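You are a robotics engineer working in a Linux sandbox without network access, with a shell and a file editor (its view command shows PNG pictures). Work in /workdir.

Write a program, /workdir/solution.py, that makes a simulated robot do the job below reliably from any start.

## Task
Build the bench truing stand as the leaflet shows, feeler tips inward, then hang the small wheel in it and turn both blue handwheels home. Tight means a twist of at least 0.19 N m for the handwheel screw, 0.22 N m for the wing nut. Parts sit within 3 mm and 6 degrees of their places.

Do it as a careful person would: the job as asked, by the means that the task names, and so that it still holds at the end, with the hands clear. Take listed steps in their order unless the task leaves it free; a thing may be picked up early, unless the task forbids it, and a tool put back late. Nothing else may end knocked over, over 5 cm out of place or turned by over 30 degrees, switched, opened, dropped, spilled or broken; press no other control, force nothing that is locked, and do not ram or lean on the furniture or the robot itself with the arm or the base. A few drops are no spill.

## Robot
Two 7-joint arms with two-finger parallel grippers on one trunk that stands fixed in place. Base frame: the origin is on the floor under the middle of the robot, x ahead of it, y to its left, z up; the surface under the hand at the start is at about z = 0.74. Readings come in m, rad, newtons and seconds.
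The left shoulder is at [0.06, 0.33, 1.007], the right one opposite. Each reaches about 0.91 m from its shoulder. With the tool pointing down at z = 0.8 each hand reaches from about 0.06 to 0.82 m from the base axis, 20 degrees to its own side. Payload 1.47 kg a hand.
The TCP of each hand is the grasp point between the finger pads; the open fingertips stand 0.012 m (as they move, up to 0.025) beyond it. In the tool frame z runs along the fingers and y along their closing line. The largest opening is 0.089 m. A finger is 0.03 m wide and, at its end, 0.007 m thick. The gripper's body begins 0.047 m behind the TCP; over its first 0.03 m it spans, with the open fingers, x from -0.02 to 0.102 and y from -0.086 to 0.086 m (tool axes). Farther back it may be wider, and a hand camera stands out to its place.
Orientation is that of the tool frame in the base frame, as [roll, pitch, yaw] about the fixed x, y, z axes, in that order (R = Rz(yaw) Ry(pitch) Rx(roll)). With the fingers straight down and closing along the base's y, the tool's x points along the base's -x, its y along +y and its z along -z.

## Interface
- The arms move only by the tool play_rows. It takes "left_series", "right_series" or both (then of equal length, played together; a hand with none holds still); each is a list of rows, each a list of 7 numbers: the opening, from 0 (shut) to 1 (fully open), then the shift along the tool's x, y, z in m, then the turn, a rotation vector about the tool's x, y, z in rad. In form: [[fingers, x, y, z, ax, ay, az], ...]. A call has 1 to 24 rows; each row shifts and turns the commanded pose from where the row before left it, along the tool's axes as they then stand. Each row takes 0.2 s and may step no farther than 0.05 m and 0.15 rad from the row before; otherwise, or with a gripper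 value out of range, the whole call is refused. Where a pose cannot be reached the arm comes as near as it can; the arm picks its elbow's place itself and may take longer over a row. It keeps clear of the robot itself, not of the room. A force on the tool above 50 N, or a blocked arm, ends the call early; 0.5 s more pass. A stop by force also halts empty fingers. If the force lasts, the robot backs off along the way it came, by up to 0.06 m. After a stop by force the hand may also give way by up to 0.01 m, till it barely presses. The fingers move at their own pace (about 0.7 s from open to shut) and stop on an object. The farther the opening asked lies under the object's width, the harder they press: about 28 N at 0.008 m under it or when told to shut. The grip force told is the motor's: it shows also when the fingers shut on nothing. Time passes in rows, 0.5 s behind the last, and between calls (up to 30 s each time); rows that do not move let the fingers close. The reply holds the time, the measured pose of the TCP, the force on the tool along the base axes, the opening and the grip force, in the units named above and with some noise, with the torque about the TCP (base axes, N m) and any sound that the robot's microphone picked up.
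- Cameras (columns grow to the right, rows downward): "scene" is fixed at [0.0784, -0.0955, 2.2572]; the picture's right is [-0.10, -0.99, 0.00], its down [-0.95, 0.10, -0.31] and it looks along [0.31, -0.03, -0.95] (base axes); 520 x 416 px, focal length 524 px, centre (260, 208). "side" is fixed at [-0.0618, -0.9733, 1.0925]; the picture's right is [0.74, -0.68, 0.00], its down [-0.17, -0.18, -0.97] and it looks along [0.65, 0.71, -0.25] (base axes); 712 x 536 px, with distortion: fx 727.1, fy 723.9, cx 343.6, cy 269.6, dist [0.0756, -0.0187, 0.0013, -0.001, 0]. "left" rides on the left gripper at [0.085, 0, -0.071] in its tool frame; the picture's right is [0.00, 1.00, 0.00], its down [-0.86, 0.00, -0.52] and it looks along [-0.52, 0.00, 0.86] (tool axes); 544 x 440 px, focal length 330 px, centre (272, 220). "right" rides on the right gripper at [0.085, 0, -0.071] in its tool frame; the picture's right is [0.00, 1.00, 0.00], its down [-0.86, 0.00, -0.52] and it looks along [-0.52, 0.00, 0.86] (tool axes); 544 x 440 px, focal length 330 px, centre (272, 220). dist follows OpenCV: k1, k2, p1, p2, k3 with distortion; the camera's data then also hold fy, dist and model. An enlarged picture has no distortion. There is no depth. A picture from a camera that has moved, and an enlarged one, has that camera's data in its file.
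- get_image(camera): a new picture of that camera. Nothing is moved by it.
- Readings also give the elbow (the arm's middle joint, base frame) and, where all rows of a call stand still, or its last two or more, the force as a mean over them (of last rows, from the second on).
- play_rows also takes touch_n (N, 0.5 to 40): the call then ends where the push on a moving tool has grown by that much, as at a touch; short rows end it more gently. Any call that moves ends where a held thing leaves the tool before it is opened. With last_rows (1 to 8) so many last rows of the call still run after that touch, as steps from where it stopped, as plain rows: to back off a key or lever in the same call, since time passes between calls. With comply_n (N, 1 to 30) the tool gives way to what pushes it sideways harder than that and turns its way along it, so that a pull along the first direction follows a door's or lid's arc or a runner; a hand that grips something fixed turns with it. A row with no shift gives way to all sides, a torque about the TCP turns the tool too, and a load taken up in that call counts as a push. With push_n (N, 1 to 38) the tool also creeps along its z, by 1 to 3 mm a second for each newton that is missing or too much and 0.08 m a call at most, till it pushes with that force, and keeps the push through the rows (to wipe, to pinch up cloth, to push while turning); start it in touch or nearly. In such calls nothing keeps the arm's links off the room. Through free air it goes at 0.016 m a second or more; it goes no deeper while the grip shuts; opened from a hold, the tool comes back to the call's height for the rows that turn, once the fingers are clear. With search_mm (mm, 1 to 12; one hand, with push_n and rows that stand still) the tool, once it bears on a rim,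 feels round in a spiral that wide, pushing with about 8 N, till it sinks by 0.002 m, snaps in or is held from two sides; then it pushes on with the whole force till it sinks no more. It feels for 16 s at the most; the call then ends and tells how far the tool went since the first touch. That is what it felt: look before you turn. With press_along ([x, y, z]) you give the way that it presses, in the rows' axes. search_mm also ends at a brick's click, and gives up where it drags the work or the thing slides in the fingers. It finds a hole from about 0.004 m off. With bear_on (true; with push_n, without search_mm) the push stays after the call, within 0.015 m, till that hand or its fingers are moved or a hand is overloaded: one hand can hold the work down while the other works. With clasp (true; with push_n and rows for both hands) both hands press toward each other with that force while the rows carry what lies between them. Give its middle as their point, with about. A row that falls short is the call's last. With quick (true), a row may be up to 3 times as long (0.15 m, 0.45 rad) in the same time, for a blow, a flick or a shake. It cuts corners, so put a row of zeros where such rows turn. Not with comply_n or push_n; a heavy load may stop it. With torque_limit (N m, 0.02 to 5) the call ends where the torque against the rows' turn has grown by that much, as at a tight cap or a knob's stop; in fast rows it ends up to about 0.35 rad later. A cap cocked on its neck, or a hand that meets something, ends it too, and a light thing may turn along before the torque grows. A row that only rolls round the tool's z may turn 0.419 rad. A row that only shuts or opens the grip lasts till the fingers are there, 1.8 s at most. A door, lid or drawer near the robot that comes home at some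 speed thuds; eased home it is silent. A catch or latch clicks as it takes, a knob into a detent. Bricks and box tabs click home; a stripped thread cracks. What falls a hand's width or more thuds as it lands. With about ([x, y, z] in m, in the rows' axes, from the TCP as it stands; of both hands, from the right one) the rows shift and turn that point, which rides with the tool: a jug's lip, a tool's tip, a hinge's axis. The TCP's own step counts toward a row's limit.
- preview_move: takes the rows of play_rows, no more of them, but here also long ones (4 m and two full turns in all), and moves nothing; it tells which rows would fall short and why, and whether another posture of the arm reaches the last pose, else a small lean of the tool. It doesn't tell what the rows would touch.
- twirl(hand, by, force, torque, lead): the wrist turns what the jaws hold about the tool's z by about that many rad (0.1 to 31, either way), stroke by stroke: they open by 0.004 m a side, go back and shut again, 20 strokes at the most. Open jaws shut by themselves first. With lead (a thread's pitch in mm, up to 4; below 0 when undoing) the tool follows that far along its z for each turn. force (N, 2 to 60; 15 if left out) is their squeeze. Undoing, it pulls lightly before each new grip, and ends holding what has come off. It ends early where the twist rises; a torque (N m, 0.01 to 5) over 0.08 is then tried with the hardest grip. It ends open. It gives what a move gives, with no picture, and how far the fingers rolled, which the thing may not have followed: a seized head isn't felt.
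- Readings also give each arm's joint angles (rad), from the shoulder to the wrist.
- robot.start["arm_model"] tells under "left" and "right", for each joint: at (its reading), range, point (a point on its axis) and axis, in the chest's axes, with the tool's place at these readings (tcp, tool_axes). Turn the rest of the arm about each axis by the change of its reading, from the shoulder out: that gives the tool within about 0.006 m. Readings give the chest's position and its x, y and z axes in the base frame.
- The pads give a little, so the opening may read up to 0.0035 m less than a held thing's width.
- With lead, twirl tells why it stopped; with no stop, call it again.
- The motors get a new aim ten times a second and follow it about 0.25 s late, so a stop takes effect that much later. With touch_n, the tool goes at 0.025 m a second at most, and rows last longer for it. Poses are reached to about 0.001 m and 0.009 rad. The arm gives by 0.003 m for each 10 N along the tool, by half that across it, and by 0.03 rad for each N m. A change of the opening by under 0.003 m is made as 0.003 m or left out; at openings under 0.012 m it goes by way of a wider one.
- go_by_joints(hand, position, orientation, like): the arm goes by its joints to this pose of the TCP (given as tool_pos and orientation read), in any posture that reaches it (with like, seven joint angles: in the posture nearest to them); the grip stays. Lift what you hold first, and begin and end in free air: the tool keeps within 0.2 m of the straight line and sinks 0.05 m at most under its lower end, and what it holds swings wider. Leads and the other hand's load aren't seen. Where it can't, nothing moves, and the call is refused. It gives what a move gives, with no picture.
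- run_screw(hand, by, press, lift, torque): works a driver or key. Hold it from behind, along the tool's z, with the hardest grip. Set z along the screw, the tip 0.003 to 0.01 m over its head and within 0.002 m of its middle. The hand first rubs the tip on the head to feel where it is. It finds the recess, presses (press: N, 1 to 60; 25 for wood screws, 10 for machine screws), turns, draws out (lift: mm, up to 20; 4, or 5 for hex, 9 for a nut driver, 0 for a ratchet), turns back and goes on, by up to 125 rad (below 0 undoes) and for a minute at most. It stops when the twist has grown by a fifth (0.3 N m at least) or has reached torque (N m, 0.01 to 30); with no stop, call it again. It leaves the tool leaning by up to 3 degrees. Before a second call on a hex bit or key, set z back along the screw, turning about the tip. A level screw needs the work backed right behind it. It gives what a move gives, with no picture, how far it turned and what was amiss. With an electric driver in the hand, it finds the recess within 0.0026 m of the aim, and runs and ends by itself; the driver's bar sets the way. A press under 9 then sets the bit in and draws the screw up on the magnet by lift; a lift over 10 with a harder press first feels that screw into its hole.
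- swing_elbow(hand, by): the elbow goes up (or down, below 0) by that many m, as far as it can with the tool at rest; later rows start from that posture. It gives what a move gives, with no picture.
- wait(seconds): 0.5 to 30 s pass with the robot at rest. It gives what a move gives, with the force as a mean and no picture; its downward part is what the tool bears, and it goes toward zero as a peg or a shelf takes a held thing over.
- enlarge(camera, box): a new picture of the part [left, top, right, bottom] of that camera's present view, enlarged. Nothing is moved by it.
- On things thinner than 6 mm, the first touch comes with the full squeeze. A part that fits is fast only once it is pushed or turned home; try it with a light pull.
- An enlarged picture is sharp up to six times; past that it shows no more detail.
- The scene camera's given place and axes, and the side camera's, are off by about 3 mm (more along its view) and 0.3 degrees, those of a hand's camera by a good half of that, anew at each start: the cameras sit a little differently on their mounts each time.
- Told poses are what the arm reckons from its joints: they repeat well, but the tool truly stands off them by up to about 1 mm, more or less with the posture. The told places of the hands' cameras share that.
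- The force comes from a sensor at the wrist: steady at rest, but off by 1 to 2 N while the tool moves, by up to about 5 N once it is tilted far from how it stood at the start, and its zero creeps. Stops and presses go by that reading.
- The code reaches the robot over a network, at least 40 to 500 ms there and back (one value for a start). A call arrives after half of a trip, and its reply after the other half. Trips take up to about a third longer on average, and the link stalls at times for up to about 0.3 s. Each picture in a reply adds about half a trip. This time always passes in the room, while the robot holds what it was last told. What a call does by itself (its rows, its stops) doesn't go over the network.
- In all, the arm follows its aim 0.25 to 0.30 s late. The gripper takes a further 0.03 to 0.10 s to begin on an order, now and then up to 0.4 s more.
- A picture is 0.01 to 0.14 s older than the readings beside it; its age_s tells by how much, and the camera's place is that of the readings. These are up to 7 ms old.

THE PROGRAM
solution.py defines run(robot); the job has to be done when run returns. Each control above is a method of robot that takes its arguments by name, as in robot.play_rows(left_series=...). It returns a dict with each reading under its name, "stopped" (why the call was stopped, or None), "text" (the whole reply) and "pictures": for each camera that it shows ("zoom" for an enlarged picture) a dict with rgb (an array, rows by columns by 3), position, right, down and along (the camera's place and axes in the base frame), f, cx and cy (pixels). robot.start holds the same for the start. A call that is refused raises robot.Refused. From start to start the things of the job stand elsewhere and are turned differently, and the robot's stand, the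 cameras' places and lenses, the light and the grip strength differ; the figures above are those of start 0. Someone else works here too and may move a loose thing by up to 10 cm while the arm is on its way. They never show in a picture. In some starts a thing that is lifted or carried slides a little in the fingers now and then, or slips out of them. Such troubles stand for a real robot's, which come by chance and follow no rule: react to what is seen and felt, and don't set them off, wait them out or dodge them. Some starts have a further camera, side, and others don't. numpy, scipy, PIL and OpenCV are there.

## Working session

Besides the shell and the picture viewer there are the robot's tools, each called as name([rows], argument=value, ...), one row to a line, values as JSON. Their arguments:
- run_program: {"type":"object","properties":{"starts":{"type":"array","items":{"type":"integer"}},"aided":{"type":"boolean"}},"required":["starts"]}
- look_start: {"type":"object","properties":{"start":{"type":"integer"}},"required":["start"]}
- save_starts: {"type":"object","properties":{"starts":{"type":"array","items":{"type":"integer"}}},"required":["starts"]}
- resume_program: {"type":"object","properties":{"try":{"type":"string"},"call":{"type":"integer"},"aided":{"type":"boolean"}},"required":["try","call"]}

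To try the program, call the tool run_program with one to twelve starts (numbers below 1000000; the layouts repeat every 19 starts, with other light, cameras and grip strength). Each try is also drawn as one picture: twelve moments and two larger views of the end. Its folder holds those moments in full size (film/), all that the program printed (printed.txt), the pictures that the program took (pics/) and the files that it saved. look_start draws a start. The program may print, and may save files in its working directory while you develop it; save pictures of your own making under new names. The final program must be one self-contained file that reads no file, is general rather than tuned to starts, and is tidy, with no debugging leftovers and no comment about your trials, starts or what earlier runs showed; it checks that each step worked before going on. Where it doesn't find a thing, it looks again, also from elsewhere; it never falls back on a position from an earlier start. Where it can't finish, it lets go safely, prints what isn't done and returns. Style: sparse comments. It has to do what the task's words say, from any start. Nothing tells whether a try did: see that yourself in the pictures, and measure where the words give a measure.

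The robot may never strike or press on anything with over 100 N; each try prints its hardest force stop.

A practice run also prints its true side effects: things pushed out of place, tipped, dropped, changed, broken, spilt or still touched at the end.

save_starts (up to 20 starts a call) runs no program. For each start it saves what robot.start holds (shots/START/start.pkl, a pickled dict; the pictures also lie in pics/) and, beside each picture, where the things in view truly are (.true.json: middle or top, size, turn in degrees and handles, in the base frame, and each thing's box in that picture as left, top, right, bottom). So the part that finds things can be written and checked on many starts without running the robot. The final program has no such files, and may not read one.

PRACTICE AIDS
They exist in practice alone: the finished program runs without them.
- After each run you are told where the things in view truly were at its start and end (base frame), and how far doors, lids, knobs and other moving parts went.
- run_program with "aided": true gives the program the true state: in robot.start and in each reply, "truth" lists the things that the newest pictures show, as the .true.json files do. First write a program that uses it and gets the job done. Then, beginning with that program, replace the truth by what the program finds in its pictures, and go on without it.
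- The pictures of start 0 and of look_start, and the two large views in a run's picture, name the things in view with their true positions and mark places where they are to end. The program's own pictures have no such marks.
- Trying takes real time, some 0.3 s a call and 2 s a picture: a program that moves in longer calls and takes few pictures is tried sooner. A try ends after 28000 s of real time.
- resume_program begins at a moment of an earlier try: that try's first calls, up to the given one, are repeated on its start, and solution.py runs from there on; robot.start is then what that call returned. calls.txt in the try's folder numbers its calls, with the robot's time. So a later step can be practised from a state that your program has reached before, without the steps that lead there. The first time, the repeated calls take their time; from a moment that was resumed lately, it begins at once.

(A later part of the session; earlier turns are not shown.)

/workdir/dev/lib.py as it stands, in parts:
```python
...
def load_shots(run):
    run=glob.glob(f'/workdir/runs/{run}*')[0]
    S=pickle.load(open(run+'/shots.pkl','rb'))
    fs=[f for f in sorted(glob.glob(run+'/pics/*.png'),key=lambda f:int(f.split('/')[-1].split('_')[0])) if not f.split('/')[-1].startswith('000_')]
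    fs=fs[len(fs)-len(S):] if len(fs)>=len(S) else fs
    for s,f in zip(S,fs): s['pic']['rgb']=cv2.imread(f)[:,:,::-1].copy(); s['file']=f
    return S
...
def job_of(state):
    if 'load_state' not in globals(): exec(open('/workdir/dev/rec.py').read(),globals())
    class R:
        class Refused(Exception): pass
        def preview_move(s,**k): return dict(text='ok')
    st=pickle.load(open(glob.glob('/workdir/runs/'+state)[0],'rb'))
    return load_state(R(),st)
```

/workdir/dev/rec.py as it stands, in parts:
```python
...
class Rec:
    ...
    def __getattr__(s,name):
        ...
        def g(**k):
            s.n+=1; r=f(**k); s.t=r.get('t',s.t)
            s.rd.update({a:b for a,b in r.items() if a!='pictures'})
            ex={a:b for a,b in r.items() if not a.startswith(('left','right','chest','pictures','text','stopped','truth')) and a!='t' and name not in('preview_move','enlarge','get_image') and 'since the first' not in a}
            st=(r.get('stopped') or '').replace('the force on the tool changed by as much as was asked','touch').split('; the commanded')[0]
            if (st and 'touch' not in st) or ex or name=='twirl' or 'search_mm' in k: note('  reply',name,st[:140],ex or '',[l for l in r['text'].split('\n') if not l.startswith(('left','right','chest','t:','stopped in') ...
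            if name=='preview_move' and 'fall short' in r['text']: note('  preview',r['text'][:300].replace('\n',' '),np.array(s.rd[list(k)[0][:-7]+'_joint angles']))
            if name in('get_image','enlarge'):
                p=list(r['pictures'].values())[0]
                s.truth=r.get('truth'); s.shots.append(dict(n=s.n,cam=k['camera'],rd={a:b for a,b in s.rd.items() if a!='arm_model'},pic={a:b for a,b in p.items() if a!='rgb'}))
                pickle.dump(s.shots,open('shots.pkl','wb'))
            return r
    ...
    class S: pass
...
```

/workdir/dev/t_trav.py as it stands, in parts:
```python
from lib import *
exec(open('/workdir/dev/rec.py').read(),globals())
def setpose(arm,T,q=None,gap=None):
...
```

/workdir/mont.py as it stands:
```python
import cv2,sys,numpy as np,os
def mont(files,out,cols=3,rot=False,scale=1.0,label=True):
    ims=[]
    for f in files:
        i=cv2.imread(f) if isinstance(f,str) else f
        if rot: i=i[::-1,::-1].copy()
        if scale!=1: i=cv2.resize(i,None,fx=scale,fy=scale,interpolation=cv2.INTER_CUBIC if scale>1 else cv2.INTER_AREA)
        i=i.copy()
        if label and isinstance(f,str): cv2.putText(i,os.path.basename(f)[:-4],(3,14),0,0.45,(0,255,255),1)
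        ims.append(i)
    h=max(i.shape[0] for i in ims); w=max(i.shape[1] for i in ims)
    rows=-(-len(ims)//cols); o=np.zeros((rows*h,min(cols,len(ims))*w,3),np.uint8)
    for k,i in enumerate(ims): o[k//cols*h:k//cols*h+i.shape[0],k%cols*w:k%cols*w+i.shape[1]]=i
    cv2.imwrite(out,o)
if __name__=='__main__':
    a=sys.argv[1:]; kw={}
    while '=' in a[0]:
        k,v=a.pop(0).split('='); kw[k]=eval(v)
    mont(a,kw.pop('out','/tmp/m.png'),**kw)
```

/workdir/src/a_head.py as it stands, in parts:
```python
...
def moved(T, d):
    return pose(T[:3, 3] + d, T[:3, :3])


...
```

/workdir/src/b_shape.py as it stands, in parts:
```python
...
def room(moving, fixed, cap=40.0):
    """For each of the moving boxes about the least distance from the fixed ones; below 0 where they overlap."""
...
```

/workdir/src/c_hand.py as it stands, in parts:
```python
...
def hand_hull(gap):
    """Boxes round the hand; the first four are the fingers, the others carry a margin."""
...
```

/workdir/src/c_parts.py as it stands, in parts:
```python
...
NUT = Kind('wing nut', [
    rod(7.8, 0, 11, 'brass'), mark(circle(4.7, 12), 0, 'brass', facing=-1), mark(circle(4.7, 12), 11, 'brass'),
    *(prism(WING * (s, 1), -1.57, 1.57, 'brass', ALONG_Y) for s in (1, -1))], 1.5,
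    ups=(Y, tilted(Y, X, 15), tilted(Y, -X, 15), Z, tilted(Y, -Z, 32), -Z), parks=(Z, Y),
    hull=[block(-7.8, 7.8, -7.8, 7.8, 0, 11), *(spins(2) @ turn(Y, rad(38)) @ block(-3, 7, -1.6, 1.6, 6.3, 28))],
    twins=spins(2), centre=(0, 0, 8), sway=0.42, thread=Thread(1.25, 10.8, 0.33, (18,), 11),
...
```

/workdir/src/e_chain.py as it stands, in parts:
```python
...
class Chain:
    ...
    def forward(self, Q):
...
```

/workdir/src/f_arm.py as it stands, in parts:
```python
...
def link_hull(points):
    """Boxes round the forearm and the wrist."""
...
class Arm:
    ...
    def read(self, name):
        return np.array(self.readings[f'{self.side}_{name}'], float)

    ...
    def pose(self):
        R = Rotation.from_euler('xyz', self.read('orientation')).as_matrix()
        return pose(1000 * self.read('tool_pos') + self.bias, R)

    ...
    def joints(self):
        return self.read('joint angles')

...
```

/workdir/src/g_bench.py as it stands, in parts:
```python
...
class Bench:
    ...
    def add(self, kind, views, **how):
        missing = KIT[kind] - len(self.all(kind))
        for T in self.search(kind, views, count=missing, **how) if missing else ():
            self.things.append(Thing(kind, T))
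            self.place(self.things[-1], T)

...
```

```bash
cd /workdir; ls runs/028_start35 | grep -v "^ov_\|^state" ; cat runs/028_start35/printed.txt 2>/dev/null | tail -5; ./lg 028:35 300 2000 140 | tail -32; ./lg 028:38 138 190 140
```

```text
log.txt
pics
printed.txt
shots.pkl
solution.py
FAILED <run_path>.Trouble: the wing nut is nowhere to be seen
352 reply play_rows  {'stops so far': '4, the hardest at 50 N'} ; 
353 reply play_rows  {'stops so far': '4, the hardest at 50 N'} ; 
354 row 6 (right hand): touch {'stops so far': '4, the hardest at 50 N'} ; 
355 row 3 (right hand): touch {'stops so far': '4, the hardest at 50 N'} ; floor (-0.1 -0.1 -2.4) (-0.1 0.3 0.3); 
356 row 1 (right hand): the force on the tool passed its limit at 50 N (the readings are from after the stop) {'stops so far': '5, the hardest a; gripped wing nut 28.30 (0.1 -1.8 1.8) (-0.2 -0.5 3.3); 
357 reply play_rows  {'stops so far': '5, the hardest at 50 N'} ; 
358 reply play_rows  {'stops so far': '5, the hardest at 50 N'} ; plan wing nut right 3 False; 
360 reply play_rows  {'stops so far': '5, the hardest at 50 N'} ; 
361 relocate wing nut 0.09 (0.2 1.7 -0) 2.18 ERR (2.4 -4.1 -0.1); searched 0.66 (-4.8 5.8 -0.1) ERR (2.5 -0.6 -0.1); plan wing nut right 3 False; 
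363 reply play_rows  {'stops so far': '5, the hardest at 50 N'} ; 
364 relocate wing nut 0.65 (-0.1 0.2 0) 0.31 ERR (2.5 -0.4 -0.1); 
365 reply play_rows  {'stops so far': '5, the hardest at 50 N'} ; 
366 reply play_rows  {'stops so far': '5, the hardest at 50 N'} ; 
367 reply play_rows  {'stops so far': '5, the hardest at 50 N'} ; 
368 reply play_rows  {'stops so far': '5, the hardest at 50 N'} ; 
369 reply play_rows  {'stops so far': '5, the hardest at 50 N'} ; 
370 reply play_rows  {'stops so far': '5, the hardest at 50 N'} ; 
371 reply play_rows  {'stops so far': '5, the hardest at 50 N'} ; 
372 reply play_rows  {'stops so far': '5, the hardest at 50 N'} ; 
373 row 6 (right hand): touch {'stops so far': '5, the hardest at 50 N'} ; 
374 row 3 (right hand): touch {'stops so far': '5, the hardest at 50 N'} ; floor (0.3 0.3 -2.7) (-0.1 0.4 0.8); 
375 reply play_rows  {'stops so far': '5, the hardest at 50 N'} ; gripped wing nut 39.10 (0.6 0.2 -0.9) (-0.3 -0.3 3.1); 
376 reply play_rows  {'stops so far': '5, the hardest at 50 N'} ; 
378 reply play_rows  {'stops so far': '5, the hardest at 50 N'} ; 
379 reply play_rows  {'stops so far': '5, the hardest at 50 N'} ; 
380 held 0.60 0.61 (-0.1 -0 0.1) (-0.1 -0.1 0.6); 
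381 reply play_rows  {'stops so far': '5, the hardest at 50 N'} ; 
382 row 8 (right hand): touch {'stops so far': '5, the hardest at 50 N'} ; 
383 row 2 (right hand): touch {'stops so far': '5, the hardest at 50 N'} ; set down True (2.3 3.3 4.4 5.9) (-0 0.3 -0.5) (0.2 0.5 0.9) ERR (-0.2 0.6 -0.8); 
384 reply play_rows  {'stops so far': '5, the hardest at 50 N'} ; 
385 reply play_rows  {'stops so far': '5, the hardest at 50 N'} ; 
386 relocate wing nut 0.16 (-0.7 1.5 0) 1.36 ERR (-0.3 -1.7 -0.5); searched 0.31 (-0.9 3.6 0) ERR (-0.4 0.3 -0.5); unwind (1.1 0.8 -0.2 1.6 -0.3 1.9 2.6); unwind (1.1 0.8 -0.2 1.6 -0.3 1.9 2.6); unwind (1.1 0.8 -0.2 1.6 -0.3 1.9 2.6); unwind (1.1 0.8 -0.2 1.6 -0.3 1.9 2.6); unwind (1.1 0.8 -0.2 1.6 -0.3 1.9 2.6); unwind (1.1 0.8 -0.2 1.6 -0.3 1.9 2.6); unwind (1.1 0.8 -0.2 1.6 -0.3 1.9 2.6); unwind (1.1 0.8 -0.2 1.6 -0.3 1.9 2.6); unwind (1.1 0.8 -0.2 1.6 -0.3 1.9 2.6); unwind (1.1 0.8 -0.2 1.6 -0.3 1.9 2.6); unwind (1.1 0.8 -0.2 1.6 -0.3 1.9 2.6); unwind (1.1 0.8 -0.2 1.6 -0.3 1.9 2.6); unwind (1.1 0.8 -0.2 1.6 -0.3 1.9 2.6); unwind (1.1 0.8 -0.2 1.6 -0.3 1.9 2.6); unwind (1.1 0.8 -0.2 1.6 -0.3 1.9 2.6); unwind (1.1 0.8 -0.2 1.6 -0.3 1.9 2.6); unwind (1.1 0.8 -0.2 1.6 -0.3 1.9 2.6); unwind (1.1 0.8 -0.2 1.6 -0.3 1.9 2.6); unwind (1.1 0.8 -0.2 1.6 -0.3 1.9 2.6); unwind (1.1 0.8 -0.2 1.6 -0.3 1.9 2.6); unwind (1.1 0.8 -0.2 1.6 -0.3 1.9 2.6); unwind (1.1 0.8 -0.2 1.6 -0.3 1.9 2.6); unwind (1.1 0.8 -0.2 1.6 -0.3 1.9 2.6); unwind (1.1 0.8 -0.2 1.6 -0.3 1.9 2.6); unwind (1.1 0.8 -0.2 1.6 -0.3 1.9 2.6); unwind (1.1 0.8 -0.2 1.6 -0.3 1.9 2.6); unwind (1.1 0.8 -0.2 1.6 -0.3 1.9 2.6); unwind (1.1 0.8 -0.2 1.6 -0.3 1.9 2.6); review base 0.00 (); review tray 0.00 (); review wheel 0.00 (); review handwheel 0.00 (); review handwheel 0.00 (); review wing nut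 0.00 (); unwind (1.1 0.8 -0.2 1.6 -0.3 1.9 2.6); unwind (1.1 0.8 -0.2 1.6 -0.3 1.9 2.6); unwind (1.1 0.8 -0.2 1.6 -0.3 1.9 2.6); unwind (1.1 0.8 -0.2 1.6 -0.3 1.9 2.6); unwind (1.1 0.8 -0.2 1.6 -0.3 1.9 2.6); review base 0.00 (); review tray 0.00 (); review wheel 0.00 (); review handwheel 0.00 (); review handwheel 0.00 (); review wing nut 0.00 (); TROUBLE the wing nut is nowhere to be seen; === site trouble; unwind (1.1 0.8 -0.2 1.6 -0.3 1.9 2.6); unwind (1.1 0.8 -0.2 1.6 -0.3 1.9 2.6); unwind (1.1 0.8 -0.2 1.6 -0.3 1.9 2.6); unwind (1.1 0.8 -0.2 1.6 -0.3 1.9 2.6); unwind (1.1 0.8 -0.2 1.6 -0.3 1.9 2.6); unwind (1.1 0.8 -0.2 1.6 -0.3 1.9 2.6); unwind (1.1 0.8 -0.2 1.6 -0.3 1.9 2.6); unwind (1.1 0.8 -0.2 1.6 -0.3 1.9 2.6); unwind (1.1 0.8 -0.2 1.6 -0.3 1.9 2.6); unwind (1.1 0.8 -0.2 1.6 -0.3 1.9 2.6); unwind (1.1 0.8 -0.2 1.6 -0.3 1.9 2.6); unwind (1.1 0.8 -0.2 1.6 -0.3 1.9 2.6); unwind (1.1 0.8 -0.2 1.6 -0.3 1.9 2.6); unwind (1.1 0.8 -0.2 1.6 -0.3 1.9 2.6); unwind (1.1 0.8 -0.2 1.6 -0.3 1.9 2.6); unwind (1.1 0.8 -0.2 1.6 -0.3 1.9 2.6); unwind (1.1 0.8 -0.2 1.6 -0.3 1.9 2.6); unwind (1.1 0.8 -0.2 1.6 -0.3 1.9 2.6); unwind (1.1 0.8 -0.2 1.6 -0.3 1.9 2.6); unwind (1.1 0.8 -0.2 1.6 -0.3 1.9 2.6); unwind (1.1 0.8 -0.2 1.6 -0.3 1.9 2.6); unwind (1.1 0.8 -0.2 1.6 -0.3 1.9 2.6); unwind (1.1 0.8 -0.2 1.6 -0.3 1.9 2.6); unwind (1.1 0.8 -0.2 1.6 -0.3 1.9 2.6); unwind (1.1 0.8 -0.2 1.6 -0.3 1.9 2.6); unwind (1.1 0.8 -0.2 1.6 -0.3 1.9 2.6); unwind (1.1 0.8 -0.2 1.6 -0.3 1.9 2.6); unwind (1.1 0.8 -0.2 1.6 -0.3 1.9 2.6); review base 0.00 (); review tray 0.00 (); review wheel 0.00 (); review handwheel 0.00 (); review handwheel 0.00 (); review wing nut 0.00 (); unwind (1.1 0.8 -0.2 1.6 -0.3 1.9 2.6); unwind (1.1 0.8 -0.2 1.6 -0.3 1.9 2.6); unwind (1.1 0.8 -0.2 1.6 -0.3 1.9 2.6); unwind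 (1.1 0.8 -0.2 1.6 -0.3 1.9 2.6); unwind (1.1 0.8 -0.2 1.6 -0.3 1.9 2.6); review base 0.00 (); review tray 0.00 (); review wheel 0.00 (); review handwheel 0.00 (); review handwheel 0.00 (); review wing nut 0.00 (); TROUBLE the wing nut is nowhere to be seen; === site trouble; unwind (1.1 0.8 -0.2 1.6 -0.3 1.9 2.6); unwind (1.1 0.8 -0.2 1.6 -0.3 1.9 2.6); unwind (1.1 0.8 -0.2 1.6 -0.3 1.9 2.6); unwind (1.1 0.8 -0.2 1.6 -0.3 1.9 2.6); unwind (1.1 0.8 -0.2 1.6 -0.3 1.9 2.6); unwind (1.1 0.8 -0.2 1.6 -0.3 1.9 2.6); unwind (1.1 0.8 -0.2 1.6 -0.3 1.9 2.6); unwind (1.1 0.8 -0.2 1.6 -0.3 1.9 2.6); unwind (1.1 0.8 -0.2 1.6 -0.3 1.9 2.6); unwind (1.1 0.8 -0.2 1.6 -0.3 1.9 2.6); unwind (1.1 0.8 -0.2 1.6 -0.3 1.9 2.6); unwind (1.1 0.8 -0.2 1.6 -0.3 1.9 2.6); unwind (1.1 0.8 -0.2 1.6 -0.3 1.9 2.6); unwind (1.1 0.8 -0.2 1.6 -0.3 1.9 2.6); unwind (1.1 0.8 -0.2 1.6 -0.3 1.9 2.6); unwind (1.1 0.8 -0.2 1.6 -0.3 1.9 2.6); unwind (1.1 0.8 -0.2 1.6 -0.3 1.9 2.6); unwind (1.1 0.8 -0.2 1.6 -0.3 1.9 2.6); unwind (1.1 0.8 -0.2 1.6 -0.3 1.9 2.6); unwind (1.1 0.8 -0.2 1.6 -0.3 1.9 2.6); unwind (1.1 0.8 -0.2 1.6 -0.3 1.9 2.6); unwind (1.1 0.8 -0.2 1.6 -0.3 1.9 2.6); unwind (1.1 0.8 -0.2 1.6 -0.3 1.9 2.6); unwind (1.1 0.8 -0.2 1.6 -0.3 1.9 2.6); unwind (1.1 0.8 -0.2 1.6 -0.3 1.9 2.6); unwind (1.1 0.8 -0.2 1.6 -0.3 1.9 2.6); unwind (1.1 0.8 -0.2 1.6 -0.3 1.9 2.6); unwind (1.1 0.8 -0.2 1.6 -0.3 1.9 2.6); review base 0.00 (); review tray 0.00 (); review wheel 0.00 (); review handwheel 0.00 (); review handwheel 0.00 (); review wing nut 0.00 (); unwind (1.1 0.8 -0.2 1.6 -0.3 1.9 2.6); unwind (1.1 0.8 -0.2 1.6 -0.3 1.9 2.6); unwind (1.1 0.8 -0.2 1.6 -0.3 1.9 2.6); unwind (1.1 0.8 -0.2 1.6 -0.3 1.9 2.6); unwind (1.1 0.8 -0.2 1.6 -0.3 1.9 2.6); review base 0.00 (); review tray 0.00 (); review wheel 0.00 ();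 review handwheel 0.00 (); review handwheel 0.00 (); review wing nut 0.00 (); TROUBLE the wing nut is nowhere to be seen; === site trouble; unwind (1.1 0.8 -0.2 1.6 -0.3 1.9 2.6); unwind (1.1 0.8 -0.2 1.6 -0.3 1.9 2.6); unwind (1.1 0.8 -0.2 1.6 -0.3 1.9 2.6); unwind (1.1 0.8 -0.2 1.6 -0.3 1.9 2.6); unwind (1.1 0.8 -0.2 1.6 -0.3 1.9 2.6); unwind (1.1 0.8 -0.2 1.6 -0.3 1.9 2.6); unwind (1.1 0.8 -0.2 1.6 -0.3 1.9 2.6); unwind (1.1 0.8 -0.2 1.6 -0.3 1.9 2.6); unwind (1.1 0.8 -0.2 1.6 -0.3 1.9 2.6); unwind (1.1 0.8 -0.2 1.6 -0.3 1.9 2.6); unwind (1.1 0.8 -0.2 1.6 -0.3 1.9 2.6); unwind (1.1 0.8 -0.2 1.6 -0.3 1.9 2.6); unwind (1.1 0.8 -0.2 1.6 -0.3 1.9 2.6); unwind (1.1 0.8 -0.2 1.6 -0.3 1.9 2.6); unwind (1.1 0.8 -0.2 1.6 -0.3 1.9 2.6); unwind (1.1 0.8 -0.2 1.6 -0.3 1.9 2.6); unwind (1.1 0.8 -0.2 1.6 -0.3 1.9 2.6); unwind (1.1 0.8 -0.2 1.6 -0.3 1.9 2.6); unwind (1.1 0.8 -0.2 1.6 -0.3 1.9 2.6); unwind (1.1 0.8 -0.2 1.6 -0.3 1.9 2.6); unwind (1.1 0.8 -0.2 1.6 -0.3 1.9 2.6); unwind (1.1 0.8 -0.2 1.6 -0.3 1.9 2.6); unwind (1.1 0.8 -0.2 1.6 -0.3 1.9 2.6); unwind (1.1 0.8 -0.2 1.6 -0.3 1.9 2.6); unwind (1.1 0.8 -0.2 1.6 -0.3 1.9 2.6); unwind (1.1 0.8 -0.2 1.6 -0.3 1.9 2.6); unwind (1.1 0.8 -0.2 1.6 -0.3 1.9 2.6); unwind (1.1 0.8 -0.2 1.6 -0.3 1.9 2.6); review base 0.00 (); review tray 0.00 (); review wheel 0.00 (); review handwheel 0.00 (); review handwheel 0.00 (); review wing nut 0.00 (); unwind (1.1 0.8 -0.2 1.6 -0.3 1.9 2.6); unwind (1.1 0.8 -0.2 1.6 -0.3 1.9 2.6); unwind (1.1 0.8 -0.2 1.6 -0.3 1.9 2.6); unwind (1.1 0.8 -0.2 1.6 -0.3 1.9 2.6); unwind (1.1 0.8 -0.2 1.6 -0.3 1.9 2.6); review base 0.00 (); review tray 0.00 (); review wheel 0.00 (); review handwheel 0.00 (); review handwheel 0.00 (); review wing nut 0.00 (); TROUBLE the wing nut is nowhere to be seen; === site trouble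; unwind (1.1 0.8 -0.2 1.6 -0.3 1.9 2.6); unwind (1.1 0.8 -0.2 1.6 -0.3 1.9 2.6); unwind (1.1 0.8 -0.2 1.6 -0.3 1.9 2.6); unwind (1.1 0.8 -0.2 1.6 -0.3 1.9 2.6); unwind (1.1 0.8 -0.2 1.6 -0.3 1.9 2.6); unwind (1.1 0.8 -0.2 1.6 -0.3 1.9 2.6); unwind (1.1 0.8 -0.2 1.6 -0.3 1.9 2.6); unwind (1.1 0.8 -0.2 1.6 -0.3 1.9 2.6); unwind (1.1 0.8 -0.2 1.6 -0.3 1.9 2.6); unwind (1.1 0.8 -0.2 1.6 -0.3 1.9 2.6); unwind (1.1 0.8 -0.2 1.6 -0.3 1.9 2.6); unwind (1.1 0.8 -0.2 1.6 -0.3 1.9 2.6); unwind (1.1 0.8 -0.2 1.6 -0.3 1.9 2.6); unwind (1.1 0.8 -0.2 1.6 -0.3 1.9 2.6); unwind (1.1 0.8 -0.2 1.6 -0.3 1.9 2.6); unwind (1.1 0.8 -0.2 1.6 -0.3 1.9 2.6); unwind (1.1 0.8 -0.2 1.6 -0.3 1.9 2.6); unwind (1.1 0.8 -0.2 1.6 -0.3 1.9 2.6); unwind (1.1 0.8 -0.2 1.6 -0.3 1.9 2.6); unwind (1.1 0.8 -0.2 1.6 -0.3 1.9 2.6); unwind (1.1 0.8 -0.2 1.6 -0.3 1.9 2.6); unwind (1.1 0.8 -0.2 1.6 -0.3 1.9 2.6); unwind (1.1 0.8 -0.2 1.6 -0.3 1.9 2.6); unwind (1.1 0.8 -0.2 1.6 -0.3 1.9 2.6); unwind (1.1 0.8 -0.2 1.6 -0.3 1.9 2.6); unwind (1.1 0.8 -0.2 1.6 -0.3 1.9 2.6); unwind (1.1 0.8 -0.2 1.6 -0.3 1.9 2.6); unwind (1.1 0.8 -0.2 1.6 -0.3 1.9 2.6); review base 0.00 (); review tray 0.00 (); review wheel 0.00 (); review handwheel 0.00 (); review handwheel 0.00 (); review wing nut 0.00 (); unwind (1.1 0.8 -0.2 1.6 -0.3 1.9 2.6); unwind (1.1 0.8 -0.2 1.6 -0.3 1.9 2.6); unwind (1.1 0.8 -0.2 1.6 -0.3 1.9 2.6); unwind (1.1 0.8 -0.2 1.6 -0.3 1.9 2.6); unwind (1.1 0.8 -0.2 1.6 -0.3 1.9 2.6); review base 0.00 (); review tray 0.00 (); review wheel 0.00 (); review handwheel 0.00 (); review handwheel 0.00 (); review wing nut 0.00 (); TROUBLE the wing nut is nowhere to be seen; === site trouble; Traceback (most recent call last):; File "solution.py", line 2177, in run; File "solution.py", line 2070, in work; File "solution.py",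 line 2018, in mount; File "solution.py", line 1837, in fetch; File "solution.py", line 1826, in choose; File "solution.py", line 1663, in seek; <run_path>.Trouble: the wing nut is nowhere to be seen; unwind (1.1 0.8 -0.2 1.6 -0.3 1.9 2.6); 

138 stand 0.45 (0.4 -0.3 -0.8) -0.18; mounted 0.71 0.25 (0.9 -0.8 2.3) 1.29 ERR (1.4 0.6 1.3); === site 4; plan washer right 4 True; 
142 relocate washer 0.72 (-0.1 1.2 0) 0.01 ERR (1.3 1.6 -0.1); 
151 row 1 (right hand): the held thing left the tool  ; gripped washer 9.60 (2.2 0.8 4.3) (-1.1 0.6 2); 
153 plan washer right 0 True; 
156 relocate washer 0.74 (-0.1 -1.6 -0) 0.00 ERR (1.2 1 -0.1); 
163 row 1 (right hand): the held thing left the tool  ; gripped washer 13.90 (1 -0.5 3.2) (0.7 -0.1 0.4); 
165 plan washer right 4 True; 
168 relocate washer 0.65 (5 -3 -0) 0.01 ERR (0.2 -0 -0.1); 
175 gripped washer 23.90 (0.2 -0 -0.4) (-0.5 -0.4 0); 
180 held 0.59 0.59 (-0.6 -0.1 -0) (0.1 -0.1 0); stand 0.44 (-0.3 -0.5 -1) 0.09; aim (0.1 -0.1 -0.1) ERR (0 0.6 0.1) B (0.4 0.1 -0); 
185 in -0.86 (0.1 -0.6 -0.9) (-0.5 -0.3 -0.1); 
188 stand 0.50 (0.1 0 -0.4) 0.19; mounted 0.65 0.33 (-0.1 -0.6 -1.9) 0.16 ERR (-0.2 0.1 -2.4); === site 5; plan washer right 0 True; 
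189 elbow (-0.4 0.3 0.5 2.1 0.2 0.5 -1.1); 
```

```bash
cd /workdir; python3 - <<'EOF'
s=open('lg').read()
s=s.replace("    if not lo<=n<=hi or","    t=re.sub(r\" *\\{'stops so far.*\",'',t).strip()\n    if t in('reply play_rows','reply go_by_joints','reply get_image') or t.endswith('): touch') or t.startswith(('File ','elbow')) or (n,t[:40]) in seen: continue\n    seen.add((n,t[:40]))\n    if not lo<=n<=hi or").replace("n=0; last=None","n=0; last=None; seen=set()")
open('lg','w').write(s)
s=open('dev/rec.py').read()
s=s.replace("and 'since the first' not in a}","and 'since the first' not in a and 'stops so far' not in a}")
open('dev/rec.py','w').write(s)
EOF
./lg 028:35 195 362 110 | grep -v "stand\|^$"
```

```text
202 floor (0.2 -0.7 -2.3) (0.1 0.1 0.4); 
203 gripped wing nut 34.80 (0.2 -0.5 -1.2) (0.1 0.3 1.9); 
209 held 0.49 0.48 (-0.4 -0.2 0) (0 -0 -0.1); 
211 row 8 (right hand): the force on the tool passed its limit at 50 N (the readings are from after the stop); 
212 row 3 (right hand): the force on the tool passed its limit at 50 N (the readings are from after the stop); 
213 row 1 (right hand): the force on the tool passed its limit at 50 N (the readings are from after the stop); 
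215 row 3 (right hand): the force on the tool passed its limit at 50 N (the readings are from after the stop); set down True (0.5 0.5 0.6 0.6) (1.4 0.8 0.9) (0 0.4 1.2) ERR (0.9 -1.4 -0.2); 
218 relocate wing nut 0.61 (2.3 2.8 0) 15.12 ERR (1.5 -2.3 -1); plan wing nut left 3 False; 
222 reply swing_elbow; 
226 relocate wing nut 0.55 (0.1 -0.3 0) 0.17 ERR (1.6 -2.7 -0.9); 
233 floor (-0 0.1 -1.7) (-0.4 -0.2 -0.2); 
234 gripped wing nut 39.10 (-0 -0.9 -0.5) (-0.6 -1.1 2.4); 
239 held 0.60 0.60 (-0.8 0.5 0) (-0.3 -0 1.5); 
245 set down True (4.2 5 5.9 7) (-0.7 2.7 -1) (-0.1 -0.1 -0.3) ERR (1 2.1 -2.1); 
248 relocate wing nut 0.15 (-0.1 -1.1 0.1) 5.43 ERR (1.9 2 -1); searched 0.35 (-3 -2.6 0.1) ERR (-1 0.4 -1); 
249 reply swing_elbow; 
253 reply swing_elbow; 
257 seek wing nut (413 -55 770) [(((411 -57 770)), ((-0 0 1)))]; plan wing nut right 0 True; 
260 relocate wing nut 0.60 (-0.1 0.6 0) 0.27 ERR (-0.5 1.2 -1); 
267 gripped wing nut 4.10 (0.5 0.1 0.3) (0.5 0.4 0.3); 
269 reply swing_elbow; 
281 started (-0.1 0.1 -3.8) (-0.6 -0.3 4.5) 0.03; 
324 === site 7; plan wing nut right 29 False; 
325 reply swing_elbow; 
330 relocate wing nut 0.57 (2.1 0.9 0) 14.99 ERR (3.7 -0.6 -0.1); 
340 floor (0 0.1 -2.2) (0.1 0.2 0.4); 
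341 gripped wing nut 38.40 (0.5 -0.1 -0.6) (1.6 0.4 3.8); 
342 row 3 (right hand): the held thing left the tool; TROUBLE the wing nut has left the fingers; === site trouble; 
346 seek wing nut (591 -341 771) [(((582 -337 758)), ((0.3 1 -0)))]; plan wing nut right 29 False; 
349 relocate wing nut 0.59 (0.7 0.1 0) 0.85 ERR (1.7 0.1 -0.1); 
355 floor (-0.1 -0.1 -2.4) (-0.1 0.3 0.3); 
356 row 1 (right hand): the force on the tool passed its limit at 50 N (the readings are from after the stop); gripped wing nut 28.30 (0.1 -1.8 1.8) (-0.2 -0.5 3.3); 
358 plan wing nut right 3 False; 
361 relocate wing nut 0.09 (0.2 1.7 -0) 2.18 ERR (2.4 -4.1 -0.1); searched 0.66 (-4.8 5.8 -0.1) ERR (2.5 -0.6 -0.1); plan wing nut right 3 False; 
```

```bash
cd /workdir; ./lg 028:35 185 203 110 | tail -4; ./mm 4 0.7 028_start35/ov_019[0-9]_rel* 028_start35/ov_0215* 028_start35/ov_0218* 028_start35/ov_0330* 028_start35/ov_0346* 028_start35/ov_0349* 028_start35/ov_0361_s*; cd dev; python3 -c "
from lib import *
for i,g in enumerate(NUT.grips): print(i,'w%.1f'%g.width,'c%.1f'%g.cost,'p',g.pose[:3,3].round(1),'z',g.pose[:3,2].round(2),'y',g.pose[:3,1].round(2)) if i in(0,2,3,20,21,28,29,30,40,41,49,50,56,64,66) else 0
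print(len(NUT.grips))"
```

```text
189 stand 0.72 (-0.3 -0.1 -0.8) -0.22; mounted 0.76 0.55 (0.8 0.9 1.8) 0.41 ERR (0.3 0.8 0.8); === site 6; plan wing nut right 64 False; 
194 relocate wing nut 0.55 (0.4 0.3 -0) 0.20 ERR (-0.8 -1.2 -0.1); 
202 floor (0.2 -0.7 -2.3) (0.1 0.1 0.4); 
203 gripped wing nut 34.80 (0.2 -0.5 -1.2) (0.1 0.3 1.9); 
['ov_0194_relocate.png', 'ov_0215_setdown.png', 'ov_0218_relocate.png', 'ov_0330_relocate.png', 'ov_0346_seek.png', 'ov_0349_relocate.png', 'ov_0361_searched.png']
0 w3.1 c0.0 p [ 0.  0. 38.] z [ 0.  0. -1.] y [0. 1. 0.]
2 w39.6 c0.0 p [ 0. 17. 21.] z [ 0. -1.  0.] y [1. 0. 0.]
3 w39.6 c0.0 p [ 0. 17. 21.] z [ 0. -1.  0.] y [-1.  0.  0.]
20 w39.6 c1.0 p [ 0.  19.3 11.7] z [ 0.   -0.98 -0.17] y [1. 0. 0.]
21 w39.6 c1.0 p [ 0.  19.3 11.7] z [ 0.   -0.98 -0.17] y [-1.  0.  0.]
28 w39.6 c1.0 p [ 0.  21.4 19.4] z [ 0.   -0.87 -0.5 ] y [1. 0. 0.]
29 w39.6 c1.0 p [ 0.  21.4 19.4] z [ 0.   -0.87 -0.5 ] y [-1.  0.  0.]
30 w21.6 c1.0 p [ 0.  18.  10.8] z [ 0. -1.  0.] y [0. 0. 1.]
40 w11.0 c5.0 p [ 0.  27.9  5.5] z [ 0. -1.  0.] y [0. 0. 1.]
41 w11.0 c5.0 p [ 0.  27.9  5.5] z [ 0. -1.  0.] y [ 0.  0. -1.]
49 w34.4 c2.0 p [ 5.5 19.7  9.8] z [ 0.11 -0.98 -0.14] y [-0.79  0.   -0.62]
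50 w34.4 c2.0 p [ 4.7 21.2 10.9] z [-0.21 -0.94  0.27] y [0.79 0.   0.62]
56 w34.4 c2.0 p [ 0.4 21.8 16.4] z [ 0.31 -0.87 -0.39] y [0.79 0.   0.62]
64 w34.4 c2.0 p [-3.1 21.2 12.9] z [-0.21 -0.94 -0.27] y [-0.79 -0.    0.62]
66 w34.4 c2.0 p [-4.7 21.2 10.9] z [ 0.21 -0.94  0.27] y [-0.79  0.    0.62]
72
```

View /tmp/m.png

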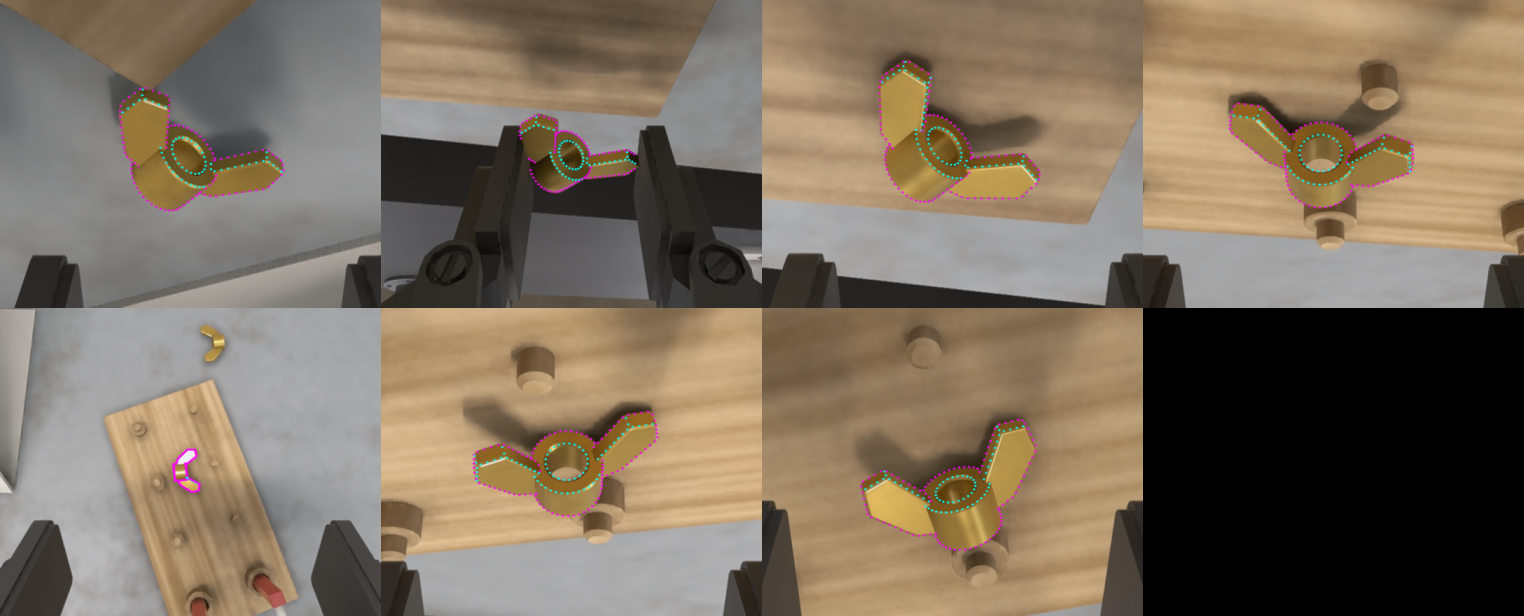

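```bash
cd /workdir/dev; ls ../runs/028_start35/state* 2>/dev/null | head -3; ls ../runs/028_start35/ | head -50 | tr '\n' ' '; cat > t_35.py <<'EOF'
from lib import *
job=job_of('028_start35/state_6_*'); S={s['n']:s for s in load_shots('028_start35')}
for n in 209,218:
    s=S[n]; arm=job.arms[1]; arm.readings.update(s['rd']); T=arm.pose
    print(n,T[:3,3],'z',T[:3,2],'x',T[:3,0],arm.joints,arm.gap); P=arm.chain.forward(arm.joints[None])[2]; print(P[0][3:])
    if n==209:
        T=moved(T,-30*Z); H=np.concatenate([T@hand_hull(arm.gap),link_hull(P-30*Z)[0]])
        for t in job.bench.things:
            r=room(H,t.pose@t.kind.hull); 
            if r.min()<30: print(t.kind.name,t.middle,r.round())
        print('other',room(H,job.arms[0].hull).round())
EOF
python3 t_35.py
```

```text
../runs/028_start35/state_0_25.pkl
../runs/028_start35/state_1_56.pkl
../runs/028_start35/state_2_84.pkl
log.txt ov_0032_relocate.png ov_0047_aim.png ov_0056_mounted.png ov_0063_relocate.png ov_0074_aim.png ov_0084_mounted.png ov_0088_relocate.png ov_0100_aim.png ov_0112_mounted.png ov_0116_relocate.png ov_0131_aim.png ov_0139_mounted.png ov_0143_relocate.png ov_0154_aim.png ov_0163_mounted.png ov_0166_relocate.png ov_0181_aim.png ov_0189_mounted.png ov_0194_relocate.png ov_0215_setdown.png ov_0218_relocate.png ov_0226_relocate.png ov_0245_setdown.png ov_0248_relocate.png ov_0248_searched.png ov_0257_seek.png ov_0260_relocate.png ov_0274_aim.png ov_0330_relocate.png ov_0346_seek.png ov_0349_relocate.png ov_0361_relocate.png ov_0361_searched.png ov_0364_relocate.png ov_0383_setdown.png ov_0386_relocate.png ov_0386_searched.png pics printed.txt shots.pkl solution.py state_0_25.pkl state_1_56.pkl state_2_84.pkl state_3_112.pkl state_4_139.pkl state_5_163.pkl state_6_189.pkl state_7_324.pkl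 209 [ 361.34 -101.88  817.67] z [-0.33 -0.07 -0.94] x [ 0.92  0.2  -0.34] [ 0.71  0.17 -0.13  2.27  0.17  1.03  0.26] 34.8
[[ 141.39 -268.72 1286.68]
 [ 378.23 -117.41 1076.1 ]
 [ 378.23 -117.41 1076.1 ]
 [ 441.81  -83.86 1051.56]]
base [424.27  56.28 762.18] [ 0. 14.  0. 14. 40. 40. 40. 40. 40. 40. 34. 40. 40. 40.]
other [40. 40. 40. 40. 40. 40. 40. 40. 40. 40. 40. 40. 40. 40.]
218 [379.94 -99.38 833.27] z [-0.33 -0.07 -0.94] x [ 0.92  0.21 -0.34] [ 0.69  0.2  -0.13  2.18  0.16  1.1   0.24] 43.7
[[ 147.48 -266.66 1284.37]
 [ 397.83 -113.69 1091.35]
 [ 397.83 -113.69 1091.35]
 [ 461.42  -80.59 1066.22]]
```

```bash
cd /workdir; ./mm 3 0.7 028_start38/ov_0142* 028_start38/ov_0156* 028_start38/ov_0168*; sed -n '140,176p' runs/028_start38/calls.txt | cut -c1-110 | tr '\n' ';' | sed 's/play_rows/pr/g'; grep -h "gripped washer" runs/02[58]*/log.txt | awk '{printf "%s ",$5}'
```

```text
['ov_0142_relocate.png', 'ov_0156_relocate.png', 'ov_0168_relocate.png']
140 269.4 s pr;141 270.8 s pr;142 271.1 s enlarge;143 272.7 s pr;144 274.6 s pr;145 275.6 s pr;146 276.7 s pr;147 278.8 s pr;148 280.0 s pr;149 281.1 s pr;150 282.1 s pr;151 284.6 s pr;152 285.9 s pr;153 287.3 s pr;154 287.8 s preview_move;155 289.6 s pr;156 290.0 s enlarge;157 291.7 s pr;158 292.7 s pr;159 293.8 s pr;160 295.0 s pr;161 297.1 s pr;162 298.1 s pr;163 299.8 s pr;164 301.0 s pr;165 302.5 s pr;166 303.0 s preview_move;167 308.1 s pr;168 308.4 s enlarge;169 310.0 s pr;170 311.1 s pr;171 313.1 s pr;172 314.2 s pr;173 315.3 s pr;174 316.3 s pr;175 317.7 s pr;176 319.4 s pr;24.00 23.20 23.20 23.90 23.90 23.20 23.20 23.20 23.20 23.20 23.20 24.00 23.20 22.80 23.20 23.20 23.90 23.20 23.20 23.90 23.20 23.20 24.10 24.10 23.20 24.00 24.00 23.00 23.00 24.00 23.30 23.30 23.10 23.10 23.10 23.00 23.00 23.00 23.20 9.60 13.90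 23.90 23.90 23.30 23.30 23.30 
```

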